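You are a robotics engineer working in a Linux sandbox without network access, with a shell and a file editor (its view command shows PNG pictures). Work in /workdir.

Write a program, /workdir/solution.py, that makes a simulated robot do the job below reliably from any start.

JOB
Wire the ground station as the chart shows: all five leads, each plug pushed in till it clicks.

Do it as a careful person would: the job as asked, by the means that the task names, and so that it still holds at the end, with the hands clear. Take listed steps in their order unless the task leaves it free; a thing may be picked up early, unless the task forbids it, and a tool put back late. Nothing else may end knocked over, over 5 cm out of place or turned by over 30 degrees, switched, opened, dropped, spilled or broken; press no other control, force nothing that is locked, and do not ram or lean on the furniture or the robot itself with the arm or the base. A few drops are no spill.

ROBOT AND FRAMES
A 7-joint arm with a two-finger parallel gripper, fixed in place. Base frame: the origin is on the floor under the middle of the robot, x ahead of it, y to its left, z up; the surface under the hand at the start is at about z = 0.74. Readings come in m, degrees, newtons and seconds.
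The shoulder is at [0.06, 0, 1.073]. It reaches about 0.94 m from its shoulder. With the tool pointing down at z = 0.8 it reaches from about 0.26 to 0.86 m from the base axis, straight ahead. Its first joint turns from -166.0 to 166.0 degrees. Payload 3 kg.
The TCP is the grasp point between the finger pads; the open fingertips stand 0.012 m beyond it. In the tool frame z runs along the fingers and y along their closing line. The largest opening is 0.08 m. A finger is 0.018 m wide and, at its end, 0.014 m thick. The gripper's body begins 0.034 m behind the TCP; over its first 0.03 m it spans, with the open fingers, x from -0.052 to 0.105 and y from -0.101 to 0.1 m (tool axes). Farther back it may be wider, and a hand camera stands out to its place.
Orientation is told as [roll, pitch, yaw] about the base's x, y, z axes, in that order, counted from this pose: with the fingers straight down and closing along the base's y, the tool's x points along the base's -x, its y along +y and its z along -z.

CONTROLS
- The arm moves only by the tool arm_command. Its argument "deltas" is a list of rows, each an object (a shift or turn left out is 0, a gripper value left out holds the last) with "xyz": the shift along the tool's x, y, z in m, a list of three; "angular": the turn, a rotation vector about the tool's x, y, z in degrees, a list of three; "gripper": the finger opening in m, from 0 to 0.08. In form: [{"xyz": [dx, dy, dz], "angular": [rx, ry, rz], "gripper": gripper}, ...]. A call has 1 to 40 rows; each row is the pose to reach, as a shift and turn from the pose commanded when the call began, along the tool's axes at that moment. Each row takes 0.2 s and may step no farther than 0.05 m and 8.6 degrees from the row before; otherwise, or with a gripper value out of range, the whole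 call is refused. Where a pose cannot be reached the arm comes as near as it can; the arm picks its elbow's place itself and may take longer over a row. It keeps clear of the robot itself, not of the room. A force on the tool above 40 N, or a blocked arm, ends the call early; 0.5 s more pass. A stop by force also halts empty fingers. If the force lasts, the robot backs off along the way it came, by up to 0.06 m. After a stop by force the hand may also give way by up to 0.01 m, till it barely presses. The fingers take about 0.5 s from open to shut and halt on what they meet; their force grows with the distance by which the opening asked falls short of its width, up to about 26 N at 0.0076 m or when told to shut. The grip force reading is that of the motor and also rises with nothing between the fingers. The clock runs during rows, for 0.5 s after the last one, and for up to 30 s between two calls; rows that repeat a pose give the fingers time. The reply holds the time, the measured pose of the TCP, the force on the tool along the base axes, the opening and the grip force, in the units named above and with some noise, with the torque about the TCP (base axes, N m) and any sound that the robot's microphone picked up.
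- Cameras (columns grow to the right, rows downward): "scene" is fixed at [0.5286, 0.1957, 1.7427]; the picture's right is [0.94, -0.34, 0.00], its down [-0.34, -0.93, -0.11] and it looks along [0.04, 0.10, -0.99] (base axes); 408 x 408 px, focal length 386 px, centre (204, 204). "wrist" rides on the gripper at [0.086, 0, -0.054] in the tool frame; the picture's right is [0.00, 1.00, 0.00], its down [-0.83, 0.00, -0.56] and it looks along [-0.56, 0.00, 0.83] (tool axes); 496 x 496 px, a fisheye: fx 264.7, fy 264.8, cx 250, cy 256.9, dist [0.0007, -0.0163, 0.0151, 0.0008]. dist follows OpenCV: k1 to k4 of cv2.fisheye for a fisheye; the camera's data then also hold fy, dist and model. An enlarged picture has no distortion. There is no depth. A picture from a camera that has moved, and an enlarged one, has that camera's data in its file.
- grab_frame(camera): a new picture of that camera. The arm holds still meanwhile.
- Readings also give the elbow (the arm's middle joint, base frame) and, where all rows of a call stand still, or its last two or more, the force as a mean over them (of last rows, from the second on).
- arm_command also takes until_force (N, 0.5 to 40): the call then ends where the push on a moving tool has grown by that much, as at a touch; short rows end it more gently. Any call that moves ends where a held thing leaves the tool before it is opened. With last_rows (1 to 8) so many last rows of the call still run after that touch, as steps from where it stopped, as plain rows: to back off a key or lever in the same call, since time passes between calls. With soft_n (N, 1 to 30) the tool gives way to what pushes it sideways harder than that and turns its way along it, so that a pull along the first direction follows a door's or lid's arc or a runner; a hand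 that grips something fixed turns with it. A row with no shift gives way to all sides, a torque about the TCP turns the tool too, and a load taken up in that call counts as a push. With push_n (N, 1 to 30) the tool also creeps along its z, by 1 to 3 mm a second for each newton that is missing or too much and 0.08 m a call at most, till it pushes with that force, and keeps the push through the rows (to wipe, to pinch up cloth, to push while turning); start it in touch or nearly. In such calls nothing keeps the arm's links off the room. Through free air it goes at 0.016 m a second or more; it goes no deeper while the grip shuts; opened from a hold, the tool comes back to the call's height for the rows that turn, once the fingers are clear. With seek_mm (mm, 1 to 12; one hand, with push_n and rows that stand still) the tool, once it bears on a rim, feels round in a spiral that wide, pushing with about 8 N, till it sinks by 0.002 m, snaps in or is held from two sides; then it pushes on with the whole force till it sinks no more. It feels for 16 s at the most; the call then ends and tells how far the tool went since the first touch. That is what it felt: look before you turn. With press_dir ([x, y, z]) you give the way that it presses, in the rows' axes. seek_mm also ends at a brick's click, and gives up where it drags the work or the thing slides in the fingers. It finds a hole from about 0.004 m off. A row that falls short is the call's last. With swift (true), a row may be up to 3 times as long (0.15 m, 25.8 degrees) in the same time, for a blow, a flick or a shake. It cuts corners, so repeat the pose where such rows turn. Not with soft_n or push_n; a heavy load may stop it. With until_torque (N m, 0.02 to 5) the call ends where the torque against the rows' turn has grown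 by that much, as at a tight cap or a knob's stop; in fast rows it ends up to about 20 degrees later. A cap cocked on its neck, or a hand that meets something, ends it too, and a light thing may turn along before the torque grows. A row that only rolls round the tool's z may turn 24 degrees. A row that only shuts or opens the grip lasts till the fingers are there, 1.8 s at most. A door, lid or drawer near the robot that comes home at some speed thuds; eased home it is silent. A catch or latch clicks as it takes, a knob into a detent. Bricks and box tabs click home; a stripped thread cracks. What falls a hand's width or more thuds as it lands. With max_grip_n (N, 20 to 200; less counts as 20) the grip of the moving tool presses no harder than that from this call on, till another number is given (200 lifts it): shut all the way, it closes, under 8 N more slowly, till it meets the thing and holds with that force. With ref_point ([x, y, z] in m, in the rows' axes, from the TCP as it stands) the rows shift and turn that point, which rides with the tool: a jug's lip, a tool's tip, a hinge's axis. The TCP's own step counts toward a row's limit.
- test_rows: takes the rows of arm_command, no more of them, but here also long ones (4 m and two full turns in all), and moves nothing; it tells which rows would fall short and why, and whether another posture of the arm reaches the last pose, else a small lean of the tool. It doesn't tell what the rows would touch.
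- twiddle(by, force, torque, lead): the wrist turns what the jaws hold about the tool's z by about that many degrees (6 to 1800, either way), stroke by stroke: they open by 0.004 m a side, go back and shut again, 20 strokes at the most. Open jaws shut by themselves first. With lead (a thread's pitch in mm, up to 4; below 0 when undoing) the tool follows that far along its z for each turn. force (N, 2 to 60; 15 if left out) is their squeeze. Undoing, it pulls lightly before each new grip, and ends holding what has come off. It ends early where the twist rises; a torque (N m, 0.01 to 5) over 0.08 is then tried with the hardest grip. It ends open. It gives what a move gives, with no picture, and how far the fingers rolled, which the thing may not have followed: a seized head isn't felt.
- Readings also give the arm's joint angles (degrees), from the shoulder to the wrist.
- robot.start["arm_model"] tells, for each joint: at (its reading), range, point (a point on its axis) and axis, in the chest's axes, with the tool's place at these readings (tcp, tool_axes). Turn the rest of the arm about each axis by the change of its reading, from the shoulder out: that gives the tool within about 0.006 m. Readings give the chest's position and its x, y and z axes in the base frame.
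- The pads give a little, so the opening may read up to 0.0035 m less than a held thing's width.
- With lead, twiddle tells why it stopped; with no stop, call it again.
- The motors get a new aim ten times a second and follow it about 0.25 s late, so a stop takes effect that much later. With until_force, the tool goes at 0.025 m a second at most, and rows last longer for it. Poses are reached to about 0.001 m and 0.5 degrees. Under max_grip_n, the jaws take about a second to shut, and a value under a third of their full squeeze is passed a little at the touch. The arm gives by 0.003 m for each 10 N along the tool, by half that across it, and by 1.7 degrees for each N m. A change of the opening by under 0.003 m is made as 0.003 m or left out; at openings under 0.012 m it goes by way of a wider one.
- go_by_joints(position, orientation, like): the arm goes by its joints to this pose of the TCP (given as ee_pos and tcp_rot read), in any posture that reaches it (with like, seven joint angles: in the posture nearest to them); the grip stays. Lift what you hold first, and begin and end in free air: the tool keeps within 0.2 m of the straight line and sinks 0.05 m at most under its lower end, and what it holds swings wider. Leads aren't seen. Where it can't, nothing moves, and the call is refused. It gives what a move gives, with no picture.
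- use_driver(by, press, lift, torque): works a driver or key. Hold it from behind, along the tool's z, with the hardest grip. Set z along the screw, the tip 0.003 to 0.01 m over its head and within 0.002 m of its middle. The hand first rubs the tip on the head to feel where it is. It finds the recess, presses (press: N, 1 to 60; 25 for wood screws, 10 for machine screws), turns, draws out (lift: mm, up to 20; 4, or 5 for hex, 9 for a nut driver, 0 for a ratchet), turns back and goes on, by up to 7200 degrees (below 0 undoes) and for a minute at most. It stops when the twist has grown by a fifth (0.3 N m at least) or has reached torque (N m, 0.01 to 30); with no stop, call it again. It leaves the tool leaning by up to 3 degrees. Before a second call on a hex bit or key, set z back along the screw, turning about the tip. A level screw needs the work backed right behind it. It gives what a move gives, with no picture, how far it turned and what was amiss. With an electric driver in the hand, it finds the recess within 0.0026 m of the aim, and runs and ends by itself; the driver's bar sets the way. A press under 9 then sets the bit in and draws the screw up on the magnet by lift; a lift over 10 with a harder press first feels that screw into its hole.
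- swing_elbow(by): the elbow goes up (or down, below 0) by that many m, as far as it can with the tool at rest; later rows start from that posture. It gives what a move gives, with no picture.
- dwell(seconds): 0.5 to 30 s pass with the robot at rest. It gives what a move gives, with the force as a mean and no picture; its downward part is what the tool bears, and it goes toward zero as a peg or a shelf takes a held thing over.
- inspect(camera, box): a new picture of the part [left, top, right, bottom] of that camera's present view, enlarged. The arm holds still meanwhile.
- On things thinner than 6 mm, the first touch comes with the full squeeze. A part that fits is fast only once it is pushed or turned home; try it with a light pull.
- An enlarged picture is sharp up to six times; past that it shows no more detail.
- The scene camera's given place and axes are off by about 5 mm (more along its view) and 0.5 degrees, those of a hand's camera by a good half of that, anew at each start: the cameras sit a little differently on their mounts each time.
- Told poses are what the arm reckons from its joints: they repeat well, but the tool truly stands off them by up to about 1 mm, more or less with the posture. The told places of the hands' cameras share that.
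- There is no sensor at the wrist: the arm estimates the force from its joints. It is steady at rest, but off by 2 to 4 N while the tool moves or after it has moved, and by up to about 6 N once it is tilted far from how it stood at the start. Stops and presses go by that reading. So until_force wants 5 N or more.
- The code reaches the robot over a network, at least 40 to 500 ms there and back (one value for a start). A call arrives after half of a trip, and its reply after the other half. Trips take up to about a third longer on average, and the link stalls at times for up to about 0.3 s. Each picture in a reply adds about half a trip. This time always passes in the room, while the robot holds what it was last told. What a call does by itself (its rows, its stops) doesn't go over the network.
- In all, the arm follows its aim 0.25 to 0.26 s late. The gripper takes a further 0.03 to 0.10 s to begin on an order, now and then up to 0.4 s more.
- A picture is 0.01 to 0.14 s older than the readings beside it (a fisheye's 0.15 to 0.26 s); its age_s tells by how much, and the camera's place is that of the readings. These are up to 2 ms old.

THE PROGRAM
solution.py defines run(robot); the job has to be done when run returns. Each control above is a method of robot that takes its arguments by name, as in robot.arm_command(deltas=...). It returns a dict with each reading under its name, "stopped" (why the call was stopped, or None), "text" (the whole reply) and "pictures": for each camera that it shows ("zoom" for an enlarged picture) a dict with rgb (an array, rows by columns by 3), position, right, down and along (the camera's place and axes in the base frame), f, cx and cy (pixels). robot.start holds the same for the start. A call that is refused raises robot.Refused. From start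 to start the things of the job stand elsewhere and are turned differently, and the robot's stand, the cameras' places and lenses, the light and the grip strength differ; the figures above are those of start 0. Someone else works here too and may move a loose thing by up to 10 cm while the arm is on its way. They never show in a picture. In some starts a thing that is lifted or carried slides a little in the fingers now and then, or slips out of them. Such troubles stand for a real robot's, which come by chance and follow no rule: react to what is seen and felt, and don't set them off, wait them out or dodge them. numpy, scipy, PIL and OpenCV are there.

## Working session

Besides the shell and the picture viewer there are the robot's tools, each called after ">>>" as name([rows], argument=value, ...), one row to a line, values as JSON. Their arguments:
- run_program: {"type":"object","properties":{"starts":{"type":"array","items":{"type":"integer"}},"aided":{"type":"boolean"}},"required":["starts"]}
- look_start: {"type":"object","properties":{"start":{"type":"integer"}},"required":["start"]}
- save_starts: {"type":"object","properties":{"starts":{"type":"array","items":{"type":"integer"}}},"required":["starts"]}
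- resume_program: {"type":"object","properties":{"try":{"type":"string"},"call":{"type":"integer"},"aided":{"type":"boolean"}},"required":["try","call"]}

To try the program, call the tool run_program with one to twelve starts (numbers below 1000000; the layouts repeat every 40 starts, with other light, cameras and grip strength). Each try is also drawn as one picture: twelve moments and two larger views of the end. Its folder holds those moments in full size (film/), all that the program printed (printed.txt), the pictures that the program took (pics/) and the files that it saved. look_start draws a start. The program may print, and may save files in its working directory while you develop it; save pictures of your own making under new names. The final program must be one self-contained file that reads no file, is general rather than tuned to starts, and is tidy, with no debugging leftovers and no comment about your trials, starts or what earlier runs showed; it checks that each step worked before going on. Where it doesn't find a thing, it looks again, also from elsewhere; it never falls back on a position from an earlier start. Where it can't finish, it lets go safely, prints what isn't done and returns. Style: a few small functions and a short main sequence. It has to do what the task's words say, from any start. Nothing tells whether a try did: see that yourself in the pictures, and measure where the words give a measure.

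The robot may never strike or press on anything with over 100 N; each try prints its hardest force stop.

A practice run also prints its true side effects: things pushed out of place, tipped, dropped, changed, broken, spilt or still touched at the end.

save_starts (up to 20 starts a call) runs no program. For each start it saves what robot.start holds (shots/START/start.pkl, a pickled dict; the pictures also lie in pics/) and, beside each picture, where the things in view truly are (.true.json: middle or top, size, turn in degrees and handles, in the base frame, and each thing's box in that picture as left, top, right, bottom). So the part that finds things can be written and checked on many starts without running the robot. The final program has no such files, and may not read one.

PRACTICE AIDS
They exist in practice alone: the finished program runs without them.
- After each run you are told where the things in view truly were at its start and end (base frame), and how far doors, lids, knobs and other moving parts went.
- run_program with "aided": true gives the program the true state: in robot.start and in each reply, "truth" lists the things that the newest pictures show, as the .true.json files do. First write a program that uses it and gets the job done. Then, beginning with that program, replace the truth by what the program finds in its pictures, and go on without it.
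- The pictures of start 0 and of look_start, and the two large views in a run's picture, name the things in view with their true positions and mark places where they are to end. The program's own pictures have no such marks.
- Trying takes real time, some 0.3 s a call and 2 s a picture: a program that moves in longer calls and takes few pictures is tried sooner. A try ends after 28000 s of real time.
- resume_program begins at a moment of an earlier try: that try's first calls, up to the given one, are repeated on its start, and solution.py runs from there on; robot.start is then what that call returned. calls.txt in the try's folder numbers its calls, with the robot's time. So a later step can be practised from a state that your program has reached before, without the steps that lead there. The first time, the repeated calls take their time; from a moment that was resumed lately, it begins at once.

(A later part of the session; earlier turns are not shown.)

>>> run_program(starts=[1,5,8,15,33,39], aided=true)

```text
start 1: the program ran to its end; ended at 359 s after 289 calls; force stops 0; side effects: none; picture: runs/015_start1/film.png
truly, at the start (base frame, m): yellow lead middle [0.204, 0.518, 0.742]; yellow lead plug middle [0.234, 0.613, 0.745], turned -31.0 degrees; yellow lead plug middle [0.275, 0.588, 0.745], turned -31.0 degrees; red lead middle [0.255, 0.478, 0.744]; red lead plug middle [0.3, 0.579, 0.746], turned 164.0 degrees; red lead plug middle [0.337, 0.558, 0.745], turned 127.0 degrees; white lead middle [0.332, 0.441, 0.742]; white lead plug middle [0.423, 0.489, 0.744], turned -74.0 degrees; white lead plug middle [0.433, 0.443, 0.744], turned -77.0 degrees; blue lead middle [0.484, 0.3, 0.742]; blue lead plug middle [0.508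, 0.414, 0.745], turned -24.0 degrees; blue lead plug middle [0.552, 0.395, 0.745], turned -24.0 degrees; black lead middle [0.518, 0.191, 0.742]; black lead plug middle [0.519, 0.289, 0.745], turned -15.0 degrees; black lead plug middle [0.566, 0.277, 0.745], turned -15.0 degrees
truly, at the end (base frame, m): yellow lead middle [0.277, 0.587, 0.76]; yellow lead plug middle [0.309, 0.688, 0.776], turned -45.0 degrees; yellow lead plug middle [0.379, 0.617, 0.776], turned -45.0 degrees; red lead middle [0.367, 0.442, 0.764]; red lead plug middle [0.314, 0.556, 0.746], turned -165.0 degrees; red lead plug middle [0.48, 0.512, 0.776], turned 135.0 degrees; white lead middle [0.397, 0.467, 0.759]; white lead plug middle [0.411, 0.583, 0.776], turned -45.0 degrees; white lead plug middle [0.513, 0.48, 0.776], turned -45.0 degrees; blue lead middle [0.443, 0.404, 0.758]; blue lead plug middle [0.442, 0.549, 0.776], turned -44.0 degrees; blue lead plug middle [0.587, 0.404, 0.776], turned -46.0 degrees; black lead middle [0.528, 0.354, 0.762]; black lead plug middle [0.625, 0.367, 0.776], turned -45.0 degrees; black lead plug middle [0.545, 0.447, 0.776], turned -45.0 degrees; wiring chart middle [0.655, 0.684, 0.888], turned -38.0 degrees
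station True 29 0.11 z -0.6 yaw -44.97 mount [ 4.1  0.9 -5. ] [ 0.1   0.33 -0.16]
0 yel x    0 y -117 h   13 t 90 mis 0 lean 0 | z +0.2 f 2 gap -1.3 grip 32 slip [-1 -1 -2] -19 | SNAP  d +1.5 x -1.4 z -0.4
9 bla x  429 y -143 h   29 t 90 mis 0 lean 0 | z +4.1S f -0 gap -1.4 grip 32 slip [0 0 0] -19 | SNAP  d +0.3 x -1.2 z -0.2
8 blu x  377 y  -44 h   23 t 90 mis -10 lean 6 | z +0.2 f 2 gap -0.9 grip 32 slip [ 1 -2 -1] -19 | SNAP  d +1.6 x -1.2 z -0.4
1 red x   72 y  -91 h   24 FLIP t 94 mis 0 lean 0 | z +9.9S f 0 gap -11.0 grip 24 | fail  d +5.0 x 0.5 z 0.1
3 whi x  220 y  -68 h  -29 t 90 mis 5 lean 0 | z +0.5 f 1 gap -0.7 grip 32 slip [-1 -2  0] -20 | SNAP  d +0.5 x -1.1 z -0.1
6 whi x  259 y  -93 h  -44 t 90 mis 0 lean 0 | z +0.5 f 2 gap -0.8 grip 32 slip [ 0 -1 -1] -20 | SNAP  d +0.8 x -1.5 z -0.0
4 blu x  333 y  -66 h    6 t 90 mis 0 lean 0 | z +0.4 f 0 gap -0.9 grip 32 slip [ 0  0 -1] -20 | SNAP  d +1.6 x -1.3 z 0.1
7 bla x  503 y  -36 h   -9 t 90 mis 5 lean 0 | z +0.3 f 2 gap -1.1 grip 32 slip [ 0  0 -1] -20 | SNAP  d +1.1 x -1.7 z 0.1
5 red x  111 y  -82 h   -7 FLIP t 90 mis 0 lean 0 | z +0.6 f 1 gap -1.1 grip 32 slip [ 0  0 -1] -20 | SNAP  d +0.6 x -1.4 z -0.7
2 yel x   62 y  -62 h  -31 t 90 mis 10 lean 0 | z +0.1 f 2 gap -1.3 grip 32 slip [0 0 0] -21 | SNAP  d +1.7 x -1.6 z 0.7
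real 273

start 5: the program ran to its end; ended at 361 s after 278 calls; force stops 0; side effects: none; picture: runs/015_start5/film.png
truly, at the start (base frame, m): yellow lead middle [0.319, 0.477, 0.742]; yellow lead plug middle [0.393, 0.544, 0.745], turned -62.0 degrees; yellow lead plug middle [0.416, 0.502, 0.745], turned -62.0 degrees; red lead middle [0.377, 0.453, 0.744]; red lead plug middle [0.486, 0.503, 0.745], turned -82.0 degrees; red lead plug middle [0.493, 0.455, 0.745], turned -82.0 degrees; white lead middle [0.505, 0.344, 0.742]; white lead plug middle [0.558, 0.431, 0.744], turned -45.0 degrees; white lead plug middle [0.592, 0.396, 0.744], turned -45.0 degrees; blue lead middle [0.512, 0.201, 0.742]; blue lead plug middle [0.558, 0.308, 0.745], turned -35.0 degrees; blue lead plug middle [0.598, 0.281, 0.745], turned -35.0 degrees; black lead middle [0.702, 0.168, 0.742]; black lead plug middle [0.729, 0.262, 0.745], turned -30.0 degrees; black lead plug middle [0.771, 0.238, 0.745], turned -30.0 degrees
truly, at the end (base frame, m): yellow lead middle [0.394, 0.527, 0.752]; yellow lead plug middle [0.45, 0.617, 0.776], turned -45.0 degrees; yellow lead plug middle [0.5, 0.535, 0.748], turned -67.0 degrees; red lead middle [0.502, 0.449, 0.753]; red lead plug middle [0.473, 0.596, 0.745], turned 30.0 degrees; red lead plug middle [0.619, 0.439, 0.776], turned -44.0 degrees; white lead middle [0.59, 0.358, 0.789]; white lead plug middle [0.648, 0.321, 0.751], turned 103.0 degrees; white lead plug middle [0.654, 0.409, 0.776], turned -45.0 degrees; blue lead middle [0.614, 0.294, 0.759]; blue lead plug middle [0.628, 0.424, 0.752], turned -16.0 degrees; blue lead plug middle [0.729, 0.333, 0.776], turned -45.0 degrees; black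 lead middle [0.669, 0.284, 0.762]; black lead plug middle [0.766, 0.297, 0.776], turned -45.0 degrees; black lead plug middle [0.686, 0.376, 0.776], turned -44.0 degrees; wiring chart middle [0.779, 0.613, 0.888], turned -47.0 degrees
station True 31 0.13 z -0.2 yaw -44.97 mount [ 3.1 -3.   0.6] [ 0.09 -0.17 -0.2 ]
0 yel x   12 y -104 h  -17 t 90 mis 0 lean 0 | z +0.3 f 1 gap -1.4 grip 36 slip [ 0  0 -1] -20 | SNAP S d +0.6 x 1.3 z 0.1
9 bla x  449 y  -64 h   14 t 90 mis 0 lean 0 | z +0.1 f 2 gap -1.4 grip 37 slip [0 0 0] -19 | SNAP S d -0.6 x 1.4 z -0.1
8 blu x  343 y -143 h    9 t 90 mis 0 lean 0 | z +0.2 f 1 gap -1.0 grip 37 slip [ 0 -1  0] -20 | SNAP  d +0.4 x 1.3 z -0.0
1 red x  107 y  -66 h  -37 t 90 mis 15 lean 0 | z +0.2 f 1 gap -1.4 grip 37 slip [ 0  0 -2] -21 | SNAP S d -0.2 x 1.4 z 0.1
3 whi x  209 y  -64 h    0 t 90 mis 0 lean 0 | z +0.6 f 1 gap -0.8 grip 37 slip [0 1 0] -18 | SNAP S d -0.0 x 1.2 z -0.5
6 whi x  253 y  -64 h  -28 t 90 mis 5 lean 0 | z +0.2 f 0 gap -0.9 grip 37 slip [-1  0 -1] -20 | SNAP  d +0.0 x 1.3 z -0.3
4 blu x  285 y -141 h   58 t 90 mis 0 lean 0 | z +0.5 f 0 gap -1.0 grip 37 slip [ 0  0 -1] -20 | fail S d -9.0 x -0.0 z 0.5
7 bla x  505 y  -41 h  -10 t 90 mis 0 lean 0 | z +0.1 f 0 gap -1.1 grip 37 slip [ 1 -1  0] -20 | SNAP  d -0.5 x 1.2 z 0.1
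5 red x  151 y  -91 h  -41 t 90 mis 0 lean 0 | z +3.8 f 6 gap -1.4 grip 37 slip [0 1 0] -21 | fail S d -3.3 x 1.4 z 0.5
   !! short 264 [-0.0026 -0.0075 -0.0086] chest axes: [[1.0, 0.0, 0.0003], [0.0, 1.0, 0.0002], [-0.0003, -0.0002, 1.0]]
2 yel x   80 y  -92 h  -49 t 90 mis 5 lean 0 | z +3.8 f 9 gap +0.1 grip 37 slip [-9  3 -9] 1 | fail S d -1.6 x 1.8 z 0.9
real 311

start 8: the program ran to its end; ended at 305 s after 278 calls; force stops 0; side effects: none; picture: runs/015_start8/film.png
truly, at the start (base frame, m): yellow lead middle [0.324, 0.579, 0.742]; yellow lead plug middle [0.36, 0.671, 0.745], turned -34.0 degrees; yellow lead plug middle [0.4, 0.645, 0.745], turned -37.0 degrees; red lead middle [0.366, 0.517, 0.742]; red lead plug middle [0.454, 0.596, 0.745], turned -62.0 degrees; red lead plug middle [0.477, 0.554, 0.745], turned -61.0 degrees; white lead middle [0.461, 0.428, 0.742]; white lead plug middle [0.516, 0.513, 0.744], turned -46.0 degrees; white lead plug middle [0.549, 0.478, 0.744], turned -46.0 degrees; blue lead middle [0.601, 0.319, 0.742]; blue lead plug middle [0.632, 0.432, 0.745], turned -27.0 degrees; blue lead plug middle [0.675, 0.41, 0.745], turned -28.0 degrees; black lead middle [0.634, 0.233, 0.742]; black lead plug middle [0.644, 0.329, 0.745], turned -20.0 degrees; black lead plug middle [0.688, 0.315, 0.745], turned -19.0 degrees
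truly, at the end (base frame, m): yellow lead middle [0.384, 0.622, 0.759]; yellow lead plug middle [0.415, 0.723, 0.776], turned -45.0 degrees; yellow lead plug middle [0.485, 0.652, 0.776], turned -45.0 degrees; red lead middle [0.447, 0.529, 0.756]; red lead plug middle [0.412, 0.678, 0.746], turned 2.0 degrees; red lead plug middle [0.586, 0.548, 0.776], turned -45.0 degrees; white lead middle [0.463, 0.511, 0.745]; white lead plug middle [0.484, 0.626, 0.744], turned -28.0 degrees; white lead plug middle [0.583, 0.518, 0.744], turned -70.0 degrees; blue lead middle [0.52, 0.452, 0.749]; blue lead plug middle [0.548, 0.585, 0.776], turned -45.0 degrees; blue lead plug middle [0.667, 0.429, 0.745], turned -83.0 degrees; black lead middle [0.634, 0.39, 0.761]; black lead plug middle [0.731, 0.403, 0.776], turned -45.0 degrees; black lead plug middle [0.651, 0.482, 0.776], turned -45.0 degrees; wiring chart middle [0.796, 0.721, 0.888], turned -48.0 degrees
station True 31 0.22 z 0.1 yaw -44.94 mount [ 2.6 -2.5 -1. ] [-0.08  0.29 -0.07]
0 yel x    0 y  -88 h   10 t 90 mis 0 lean 5 | z -0.3 f 4 gap -1.3 grip 34 slip [1 0 0] -20 | SNAP  d +1.2 x 1.1 z -0.1
9 bla x  442 y -127 h   24 t 90 mis 0 lean 0 | z +3.4S f 3 gap -1.5 grip 34 slip [ 0 -1  0] -20 | SNAP S d -0.3 x 1.7 z -0.3
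8 blu x  406 y  -47 h   17 t 90 mis 0 lean 6 | z -0.2 f 2 gap -0.9 grip 34 slip [ 0  0 -1] -20 | fail S d -8.4 x 0.1 z -0.8
1 red x  119 y  -72 h  -17 t 90 mis 0 lean 1 | z -0.2 f 4 gap -1.3 grip 34 slip [0 0 0] -20 | SNAP S d -0.4 x 1.3 z -0.3
3 whi x  221 y  -86 h   -1 t 90 mis 0 lean 0 | z -0.2 f 2 gap -0.8 grip 34 slip [0 0 0] -19 | SNAP S d +0.1 x 1.4 z -0.2
6 whi x  264 y  -82 h  -44 t 90 mis 10 lean 0 | z -0.2 f 2 gap -0.8 grip 34 slip [0 0 0] -19 | fail S d -9.4 x 0.3 z -0.2
4 blu x  354 y  -55 h    2 t 90 mis 0 lean 0 | z +0.3 f 2 gap -0.9 grip 34 slip [-1  0  0] -20 | SNAP S d +0.1 x 1.4 z -0.3
7 bla x  519 y  -40 h  -13 t 90 mis 5 lean 0 | z -0.2 f 1 gap -1.1 grip 34 slip [0 0 0] -20 | SNAP S d +0.2 x 1.7 z -0.2
5 red x  166 y  -84 h  -32 t 90 mis 0 lean 0 | z +3.8S f 4 gap -1.5 grip 34 slip [-2  0 -1] -22 | SNAP S d -2.5 x 1.5 z -0.2
2 yel x   65 y  -49 h  -19 t 90 mis 5 lean 6 | z +3.7 f 8 gap -1.5 grip 34 slip [-1  3  1] -20 | SNAP S d -0.9 x 1.6 z -0.4
real 278

start 15: the program ran to its end; ended at 334 s after 292 calls; force stops 0; side effects: none; picture: runs/015_start15/film.png
truly, at the start (base frame, m): yellow lead middle [0.318, 0.437, 0.742]; yellow lead plug middle [0.368, 0.523, 0.745], turned -44.0 degrees; yellow lead plug middle [0.402, 0.49, 0.745], turned -44.0 degrees; red lead middle [0.37, 0.391, 0.742]; red lead plug middle [0.44, 0.486, 0.745], turned -48.0 degrees; red lead plug middle [0.472, 0.45, 0.745], turned -48.0 degrees; white lead middle [0.454, 0.289, 0.742]; white lead plug middle [0.515, 0.371, 0.744], turned -50.0 degrees; white lead plug middle [0.546, 0.333, 0.744], turned -50.0 degrees; blue lead middle [0.513, 0.22, 0.742]; blue lead plug middle [0.588, 0.31, 0.745], turned -42.0 degrees; blue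 lead plug middle [0.607, 0.283, 0.745], turned -48.0 degrees; black lead middle [0.627, 0.059, 0.745]; black lead plug middle [0.732, 0.046, 0.745], turned 101.0 degrees; black lead plug middle [0.698, 0.135, 0.745], turned 119.0 degrees
truly, at the end (base frame, m): yellow lead middle [0.336, 0.503, 0.752]; yellow lead plug middle [0.415, 0.582, 0.776], turned -45.0 degrees; yellow lead plug middle [0.43, 0.495, 0.745], turned -70.0 degrees; red lead middle [0.464, 0.346, 0.75]; red lead plug middle [0.447, 0.478, 0.745], turned -14.0 degrees; red lead plug middle [0.586, 0.406, 0.776], turned -45.0 degrees; white lead middle [0.528, 0.311, 0.748]; white lead plug middle [0.521, 0.42, 0.744], turned -13.0 degrees; white lead plug middle [0.619, 0.374, 0.774], turned -45.0 degrees; blue lead middle [0.515, 0.22, 0.742]; blue lead plug middle [0.598, 0.302, 0.745], turned -50.0 degrees; blue lead plug middle [0.608, 0.283, 0.745], turned -50.0 degrees; black lead middle [0.629, 0.255, 0.768]; black lead plug middle [0.651, 0.341, 0.776], turned 135.0 degrees; black lead plug middle [0.731, 0.261, 0.776], turned 135.0 degrees; wiring chart middle [0.778, 0.514, 0.888], turned -47.0 degrees
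station True 31 0.11 z -0.3 yaw -45.03 mount [ 2.2 -2.6 -1.8] [ 0.3  -0.13  0.29]
0 yel x    7 y  -87 h    1 t 90 mis 0 lean 0 | z +0.5 f 0 gap -1.3 grip 33 slip [ 0  1 -1] -20 | SNAP  d +0.7 x -1.2 z -0.3
9 bla x  514 y -125 h  -15 FLIP t 90 mis 0 lean 0 | z +0.1 f 1 gap -1.1 grip 32 slip [ 0  0 -1] -20 | SNAP  d +1.0 x -1.2 z -0.2
8 blu x  345 y  -85 h   -2 t 90 mis 0 lean 0 | z +10.7S f 2 gap -21.0 grip 26 | fail  d +4.9 x -0.3 z -0.3
1 red x   84 y  -60 h   -2 t 90 mis 0 lean 0 | z +9.8S f 2 gap -11.0 grip 25 | fail  d +4.5 x -0.2 z 0.5
3 whi x  218 y  -87 h   -4 t 90 mis 0 lean 0 | z +0.7 f 1 gap -0.8 grip 33 slip [ 0  1 -1] -19 | fail S d -5.7 x 0.6 z -0.7
6 whi x  264 y  -86 h  -43 t 90 mis 5 lean 0 | z +0.3 f 3 gap -0.9 grip 33 slip [1 0 0] -20 | SNAP  d +1.7 x -0.9 z -0.2
4 blu x  317 y  -79 h   -4 t 90 mis 0 lean 0 | z +11.3S f 1 gap -21.0 grip 25 | fail  d +4.7 x -0.2 z -1.1
7 bla x  599 y -161 h  -79 FLIP t 90 mis 0 lean 0 | z +0.3 f 1 gap -1.1 grip 33 slip [1 0 0] -20 | SNAP  d +0.8 x -1.2 z -0.0
5 red x  132 y  -63 h   -2 t 90 mis 0 lean 0 | z +0.6 f 1 gap -1.3 grip 33 slip [ 0 -1 -1] -20 | SNAP  d +0.5 x -1.1 z -0.6
2 yel x   70 y  -62 h  -25 t 90 mis 5 lean 0 | z +10.9S f 1 gap -10.0 grip 26 | fail  d +5.3 x -0.5 z 1.0
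real 256

start 33: the program ran to its end; ended at 321 s after 282 calls; force stops 0; side effects: none; picture: runs/015_start33/film.png
truly, at the start (base frame, m): yellow lead middle [0.351, 0.412, 0.744]; yellow lead plug middle [0.395, 0.491, 0.747], turned 160.0 degrees; yellow lead plug middle [0.422, 0.48, 0.745], turned 126.0 degrees; red lead middle [0.465, 0.372, 0.742]; red lead plug middle [0.522, 0.474, 0.745], turned -45.0 degrees; red lead plug middle [0.562, 0.442, 0.745], turned -43.0 degrees; white lead middle [0.395, 0.351, 0.746]; white lead plug middle [0.495, 0.363, 0.748], turned -94.0 degrees; white lead plug middle [0.492, 0.339, 0.746], turned -84.0 degrees; blue lead middle [0.581, 0.237, 0.742]; blue lead plug middle [0.649, 0.332, 0.745], turned -47.0 degrees; blue lead plug middle [0.682, 0.297, 0.745], turned -47.0 degrees; black lead middle [0.626, 0.123, 0.742]; black lead plug middle [0.656, 0.216, 0.745], turned -31.0 degrees; black lead plug middle [0.697, 0.191, 0.745], turned -31.0 degrees
truly, at the end (base frame, m): yellow lead middle [0.352, 0.412, 0.744]; yellow lead plug middle [0.396, 0.491, 0.747], turned 160.0 degrees; yellow lead plug middle [0.421, 0.481, 0.745], turned 127.0 degrees; red lead middle [0.513, 0.403, 0.758]; red lead plug middle [0.516, 0.547, 0.776], turned -45.0 degrees; red lead plug middle [0.656, 0.406, 0.776], turned -45.0 degrees; white lead middle [0.571, 0.357, 0.779]; white lead plug middle [0.554, 0.459, 0.746], turned -8.0 degrees; white lead plug middle [0.688, 0.372, 0.776], turned -45.0 degrees; blue lead middle [0.635, 0.315, 0.761]; blue lead plug middle [0.618, 0.44, 0.774], turned -39.0 degrees; blue lead plug middle [0.762, 0.298, 0.776], turned -52.0 degrees; black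 lead middle [0.726, 0.171, 0.753]; black lead plug middle [0.653, 0.248, 0.746], turned 21.0 degrees; black lead plug middle [0.801, 0.261, 0.776], turned -45.0 degrees; wiring chart middle [0.835, 0.547, 0.888], turned -42.0 degrees
station True 31 0.20 z -1.2 yaw -44.99 mount [-1.7 -1.2 -1.7] [ 0.37 -0.06  0.05]
0 yel x    1 y -141 h   24 FLIP t 95 mis 0 lean 0 | z +11.1S f 3 gap -10.0 grip 28 | fail  d +3.4 x 0.5 z 0.1
9 bla x  426 y -138 h   13 t 90 mis 0 lean 0 | z +1.0 f 3 gap -1.4 grip 36 slip [ 0  0 -1] -20 | SNAP S d -1.7 x 0.8 z 0.2
8 blu x  340 y  -74 h   -2 t 90 mis 0 lean 0 | z +1.1 f 6 gap -1.0 grip 36 slip [ 0  0 -2] -20 | SNAP  d -0.5 x 0.6 z 0.0
1 red x  102 y  -62 h    0 t 90 mis 0 lean 0 | z +1.1 f 4 gap -1.4 grip 36 slip [-1  1 -1] -20 | SNAP S d -1.8 x 0.3 z 0.2
3 whi x  163 y -158 h  -74 t 86 mis 0 lean 0 | z +10.2S f 2 gap -1.3 grip 36 slip [ 1  0 -5] -24 | fail S d -6.9 x 0.2 z -0.7
6 whi x  235 y -134 h  -70 t 90 mis 0 lean 0 | z +1.1 f 3 gap -0.9 grip 36 slip [ 0  0 -2] -20 | SNAP  d -0.7 x 0.3 z -0.3
4 blu x  293 y  -69 h   17 t 90 mis 0 lean 0 | z +1.0 f 2 gap -1.0 grip 36 slip [ 1  0 -2] -20 | SNAP S d -0.6 x 0.6 z -0.2
7 bla x  359 y -130 h   67 t 90 mis 0 lean 0 | z +11.5S f 4 gap -8.1 grip 36 | fail  d +3.3 x 0.8 z -0.8
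5 red x  163 y  -43 h  -23 t 90 mis 10 lean 6 | z +1.1 f 3 gap -1.4 grip 36 slip [ 1  1 -1] -20 | SNAP S d -0.3 x 0.5 z -0.1
2 yel x   26 y -131 h   -9 FLIP t 87 mis 0 lean 0 | z +10.7S f 2 gap -10.0 grip 28 | fail  d +3.7 x 0.2 z 0.4
real 275

start 39: the program ran to its end; ended at 362 s after 259 calls; force stops 0; side effects: none; picture: runs/015_start39/film.png
truly, at the start (base frame, m): yellow lead middle [0.372, 0.417, 0.747]; yellow lead plug middle [0.339, 0.521, 0.745], turned -8.0 degrees; yellow lead plug middle [0.474, 0.483, 0.747], turned -48.0 degrees; red lead middle [0.336, 0.433, 0.744]; red lead plug middle [0.448, 0.456, 0.745], turned -90.0 degrees; red lead plug middle [0.454, 0.423, 0.745], turned -83.0 degrees; white lead middle [0.487, 0.278, 0.742]; white lead plug middle [0.501, 0.378, 0.744], turned -19.0 degrees; white lead plug middle [0.545, 0.363, 0.744], turned -26.0 degrees; blue lead middle [0.531, 0.221, 0.743]; blue lead plug middle [0.614, 0.308, 0.745], turned -57.0 degrees; blue lead plug middle [0.635, 0.264, 0.745], turned -50.0 degrees; black lead middle [0.47, 0.175, 0.745]; black lead plug middle [0.495, 0.267, 0.746], turned -31.0 degrees; black lead plug middle [0.541, 0.246, 0.745], turned -33.0 degrees
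truly, at the end (base frame, m): yellow lead middle [0.388, 0.498, 0.766]; yellow lead plug middle [0.415, 0.582, 0.776], turned -45.0 degrees; red lead middle [0.44, 0.403, 0.759]; red lead plug middle [0.443, 0.544, 0.776], turned -45.0 degrees; red lead plug middle [0.586, 0.406, 0.776], turned -45.0 degrees; white lead middle [0.492, 0.323, 0.742]; white lead plug middle [0.502, 0.436, 0.744], turned -24.0 degrees; white lead plug middle [0.594, 0.367, 0.744], turned -48.0 degrees; blue lead middle [0.535, 0.294, 0.743]; blue lead plug middle [0.533, 0.438, 0.745], turned -21.0 degrees; blue lead plug middle [0.679, 0.298, 0.745], turned -71.0 degrees; black lead middle [0.645, 0.252, 0.758]; black lead plug middle [0.644, 0.336, 0.748], turned 63.0 degrees; black lead plug middle [0.731, 0.261, 0.776], turned -45.0 degrees; wiring chart middle [0.787, 0.614, 0.888], turned -40.0 degrees; lithium cell middle [0.955, 0.014, 0.779], turned 135.0 degrees
station True 30 0.25 z -0.2 yaw -44.96 mount [-0.4  2.4 -2.5] [-0.18 -0.23 -0.09]
0 yel x   -7 y -109 h   36 t 90 mis 0 lean 0 | z +0.3 f -0 gap -1.5 grip 44 slip [ 0  1 -1] -20 | SNAP  d +0.5 x 1.7 z 0.3
9 bla x  328 y -159 h   11 t 90 mis 0 lean 0 | z +4.1S f -0 gap -1.5 grip 44 slip [-2  0  0] -19 | SNAP S d -2.2 x 2.1 z 0.0
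8 blu x  382 y  -79 h   -5 t 90 mis 0 lean 0 | z +0.3 f 1 gap -1.1 grip 44 slip [-1  1  0] -20 | fail S d -9.5 x 0.3 z 0.6
1 red x  113 y  -77 h  -44 t 90 mis 10 lean 0 | z +0.2 f 2 gap -1.3 grip 44 slip [0 0 0] -20 | fail S d -3.9 x 1.5 z 0.2
3 whi x  206 y  -93 h   25 t 90 mis 0 lean 0 | z +0.5 f 0 gap -1.0 grip 44 slip [0 0 0] -20 | fail S d -6.0 x 0.1 z -0.2
6 whi x  245 y  -69 h  -27 t 90 mis 0 lean 0 | z +0.4 f -0 gap -0.9 grip 43 slip [0 0 0] -20 | fail S d -9.2 x -0.2 z -0.4
4 blu x  334 y  -62 h   -8 t 90 mis 0 lean 0 | z +0.2 f 2 gap -1.1 grip 44 slip [-1  0  0] -20 | fail S d -9.5 x -0.6 z -1.1
7 bla x  258 y -205 h  -71 FLIP t 86 mis 0 lean 0 | z +3.9S f 3 gap -1.4 grip 44 slip [ 0  1 -3] -10 | fail S d -11.7 x -0.1 z -4.9
5 red x  150 y -100 h  -43 t 90 mis 0 lean 0 | z +0.1 f -0 gap -1.3 grip 44 slip [1 0 0] -19 | SNAP  d +0.3 x 1.7 z 0.1
2 yel x   20 y  -11 h   36 t 45 TOO NEAR
real 304
```

```bash
cd /workdir; ls; ls runs | tail -30; cat build.sh; cat src/a_head.py src/b_arm.py
```

```text
base0.py
base1.py
build.sh
dev.py
last.sh
pics
runs
shots
solution.py
src
start0
tmp
002_start1
004_start0
005_start0
006_start0
007_start0
008_start0
009_start0
010_start0
011_start0
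012_start5
013_start25
014_start0
015_start1
015_start15
015_start33
015_start39
015_start5
015_start8
#!/bin/bash
cd /workdir/src; cat "${@/%/.py}" > ../solution.py; cd ..; python3 -c "import solution"
"""Wires the ground station: five leads, each plug pushed into its socket till it clicks.

Lengths are in metres and angles in degrees. Past the survey, everything is planned in the
station's frame: the origin lies on the table under the first socket, x runs along the row of
boxes, y into their front and z up. A heading of 0 points straight at that front.
"""
from collections import namedtuple

import cv2
import numpy as np
from scipy import ndimage
from scipy.optimize import least_squares
from scipy.spatial.transform import Rotation

MM = 0.001
X, Y, Z = np.eye(3)
TABLE = 0.74

# Kinds of plug: its body, its metal nose, and the white bezel of the socket that takes it.
Kind = namedtuple('Kind', 'round width height body nose nose_width nose_height bezel')
JACK = Kind(True, 10 * MM, 10 * MM, 27 * MM, 13 * MM, 3.5 * MM, 3.5 * MM, (12.2 * MM, 12.2 * MM))
BARREL = Kind(True, 11 * MM, 11 * MM, 28 * MM, 9 * MM, 5.5 * MM, 5.5 * MM, (13.2 * MM, 13.2 * MM))
USB_C = Kind(False, 13 * MM, 8 * MM, 23 * MM, 6.5 * MM, 8.3 * MM, 2.5 * MM, (15.3 * MM, 10.2 * MM))
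USB_A = Kind(False, 17 * MM, 9 * MM, 27 * MM, 8.5 * MM, 12 * MM, 4.5 * MM, (19.2 * MM, 11.2 * MM))
HDMI = Kind(False, 21 * MM, 11 * MM, 29 * MM, 8.5 * MM, 14 * MM, 4.5 * MM, (23.4 * MM, 13.3 * MM))
RELIEF, CABLE = 9 * MM, 4 * MM

# The chart: each socket, its place along the row, and the lead and plug that it gets.
Socket = namedtuple('Socket', 'name x colour kind')
SOCKETS = [Socket('receiver VIDEO OUT', 0.000, 'yellow', JACK),
           Socket('receiver 9 V IN', 0.046, 'red', BARREL),
           Socket('recorder VIDEO IN', 0.100, 'yellow', JACK),
           Socket('recorder 5 V IN', 0.146, 'white', USB_C),
           Socket('recorder SCREEN OUT', 0.192, 'blue', HDMI),
           Socket('power unit 9 V OUT', 0.245, 'red', BARREL),
           Socket('power unit 5 V OUT', 0.291, 'white', USB_A),
           Socket('power unit 12 V OUT', 0.337, 'black', BARREL),
           Socket('monitor SCREEN IN', 0.398, 'blue', HDMI),
           Socket('monitor 12 V IN', 0.450, 'black', BARREL)]
SOCKET_Z, BOX_TOP, BOX_DEPTH = 0.036, 0.062, 0.064
BOXES = {'red': (-0.025, 0.071), 'grey': (0.076, 0.216), 'green': (0.221, 0.361),
         'black': (0.366, 0.481)}


# ---------------------------------------------------------------- frames and pictures

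def pose(place=(0, 0, 0), turn=np.eye(3)):
    matrix = np.eye(4)
    matrix[:3, :3], matrix[:3, 3] = turn, place
    return matrix


def euler(order, *angles):
    return Rotation.from_euler(order, np.squeeze(angles), degrees=True).as_matrix()


def apply(matrix, points):
    return np.asarray(points) @ matrix[:3, :3].T + matrix[:3, 3]


def hand(place, heading=0.0, lean=0.0):
    """The tool's pose with the camera behind the fingers, which lean ahead along the heading."""
    return pose(place, euler('yz', -lean, heading + 90) @ np.diag([-1.0, 1.0, -1.0]))


def ramp(value, low, high):
    return np.clip((value - low) / (high - low), 0, 1)


class View:
    """A picture with its camera, whose told pose is corrected by `mount` and put into `frame`."""

    def __init__(self, picture, frame=np.eye(4), mount=np.eye(4)):
        self.picture = picture
        axes = np.array([picture['right'], picture['down'], picture['along']]).T
        self.camera = np.linalg.inv(frame) @ pose(picture['position'], axes) @ mount
        self.eye = self.camera[:3, 3]

    def project(self, points):
        lens = self.picture
        local = (np.asarray(points) - self.eye) @ self.camera[:3, :3]
        if lens.get('model') == 'fisheye':
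            radius = np.maximum(np.hypot(local[..., 0], local[..., 1]), 1e-9)
            angle = np.minimum(np.arctan2(radius, local[..., 2]), 1.5)
            scale = angle * np.polyval([*lens['dist'][::-1], 1], angle ** 2) / radius
        else:
            scale = 1 / np.maximum(local[..., 2], 1e-6)
        focal = np.array([lens['f'], lens.get('fy', lens['f'])])
        return local[..., :2] * scale[..., None] * focal + (lens['cx'], lens['cy'])

    def sample(self, points):
        """The colours seen at a grid of points, black where they lie outside the picture."""
        pixels = np.clip(self.project(points), -1e4, 1e4).astype(np.float32)
        return cv2.remap(self.picture['rgb'].astype(np.float32), pixels, None, cv2.INTER_LINEAR)


def grid(origin, across, columns, down, rows):
    return origin + columns[None, :, None] * across + rows[:, None, None] * down


def span(half, step):
    count = int(round(half / step))
    return np.arange(-count, count + 1) * step


# ---------------------------------------------------------------- the arm

def heading_of(tool):
    """The tool's heading, counted within the range that the wrist can turn through."""
    return (np.degrees(np.arctan2(-tool[1, 1], -tool[0, 1])) + 150) % 360 - 150


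def between(start, end, step):
    """Poses from start to end, no farther apart than `step` and than a row may turn."""
    swing = heading_of(end) - heading_of(start)
    tilt = Rotation.from_matrix(start[:3, :3].T @ euler('z', -swing) @ end[:3, :3]).as_rotvec()
    shift = end[:3, 3] - start[:3, 3]
    turn = abs(swing) + np.degrees(np.linalg.norm(tilt))
    count = max(1, int(np.ceil(max(np.linalg.norm(shift) / step, turn / 8) - 1e-6)))
    return [pose(start[:3, 3] + part * shift, euler('z', part * swing) @ start[:3, :3]
                 @ Rotation.from_rotvec(part * tilt).as_matrix())
            for part in np.arange(1, count + 1) / count]


def shifted(tool, by):
    return pose(by) @ tool


class Arm:
    """Moves the tool and takes wrist pictures, in the frame of the station."""

    def __init__(self, robot):
        self.robot, self.reading = robot, robot.start
        self.frame, self.mount = np.eye(4), np.eye(4)
        self.command = self.measured
        self.lens = robot.start['pictures']['wrist']
        self.camera = np.linalg.inv(self.command) @ View(self.lens).camera
        self.heard = []

    @property
    def measured(self):
        turn = euler('xyz', self.reading['tcp_rot']) @ np.diag([-1.0, 1.0, -1.0])
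        return np.linalg.inv(self.frame) @ pose(self.reading['ee_pos'], turn)

    @property
    def gap(self):
        return self.reading['finger_gap']

    def set_frame(self, frame):
        self.command = np.linalg.inv(frame) @ self.frame @ self.command
        self.frame = frame

    def send(self, path, grip=None, **options):
        """One call along the path; tells whether it ran to its end."""
        steps = [np.linalg.inv(self.command) @ point for point in path]
        rows = [{'xyz': step[:3, 3].tolist(),
                 'angular': Rotation.from_matrix(step[:3, :3]).as_rotvec(degrees=True).tolist()}
                for step in steps]
        if grip is not None:
            rows = [dict(row, gripper=float(grip)) for row in rows]
        self.reading = self.robot.arm_command(deltas=rows, **options)
        self.heard += [line for line in self.reading['text'].splitlines() if line.startswith('heard')]
        self.command = self.measured if self.reading['stopped'] else path[-1]
        return not self.reading['stopped']

    def move(self, *targets, step=0.03, rest=0, **options):
        """Goes through the targets and stays for `rest` rows; tells whether nothing stopped it."""
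        path = [self.command]
        for target in targets:
            path += between(path[-1], target, step)
        path = path[1:] + [path[-1]] * rest
        return all(self.send(path[first:first + 20], **options) for first in range(0, len(path), 20))

    def trim(self, target, within=0.3 * MM):
        """Takes out what the tool's measured place is still off the target."""
        for _ in range(3):
            error = target[:3, 3] - self.measured[:3, 3]
            if not within < np.linalg.norm(error) < 5 * MM:
                break
            self.move(shifted(self.command, error), rest=1)

    def view(self, picture):
        return View(picture, self.frame, self.mount)

    def look(self, points):
        """An enlarged wrist picture of the given points."""
        camera = self.frame @ self.measured @ self.camera
        lens = dict(self.lens, position=camera[:3, 3], right=camera[:3, 0], down=camera[:3, 1],
                    along=camera[:3, 2])
        pixels = self.view(lens).project(np.reshape(points, (-1, 3)))
        size = np.array(lens['rgb'].shape[1::-1]) - 1
        half = np.clip(np.ptp(pixels, axis=0).max() / 2, 42, size.min() // 2)
        middle = np.clip((pixels.min(0) + pixels.max(0)) / 2, half, size - half)
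        box = [int(value) for value in (*(middle - half), *(middle + half))]
        return self.view(self.robot.inspect(camera='wrist', box=box)['pictures']['zoom'])


def corners(centre, half):
    return np.asarray(centre) + (np.indices((2, 2, 2)).reshape(3, -1).T * 2 - 1) * half
```

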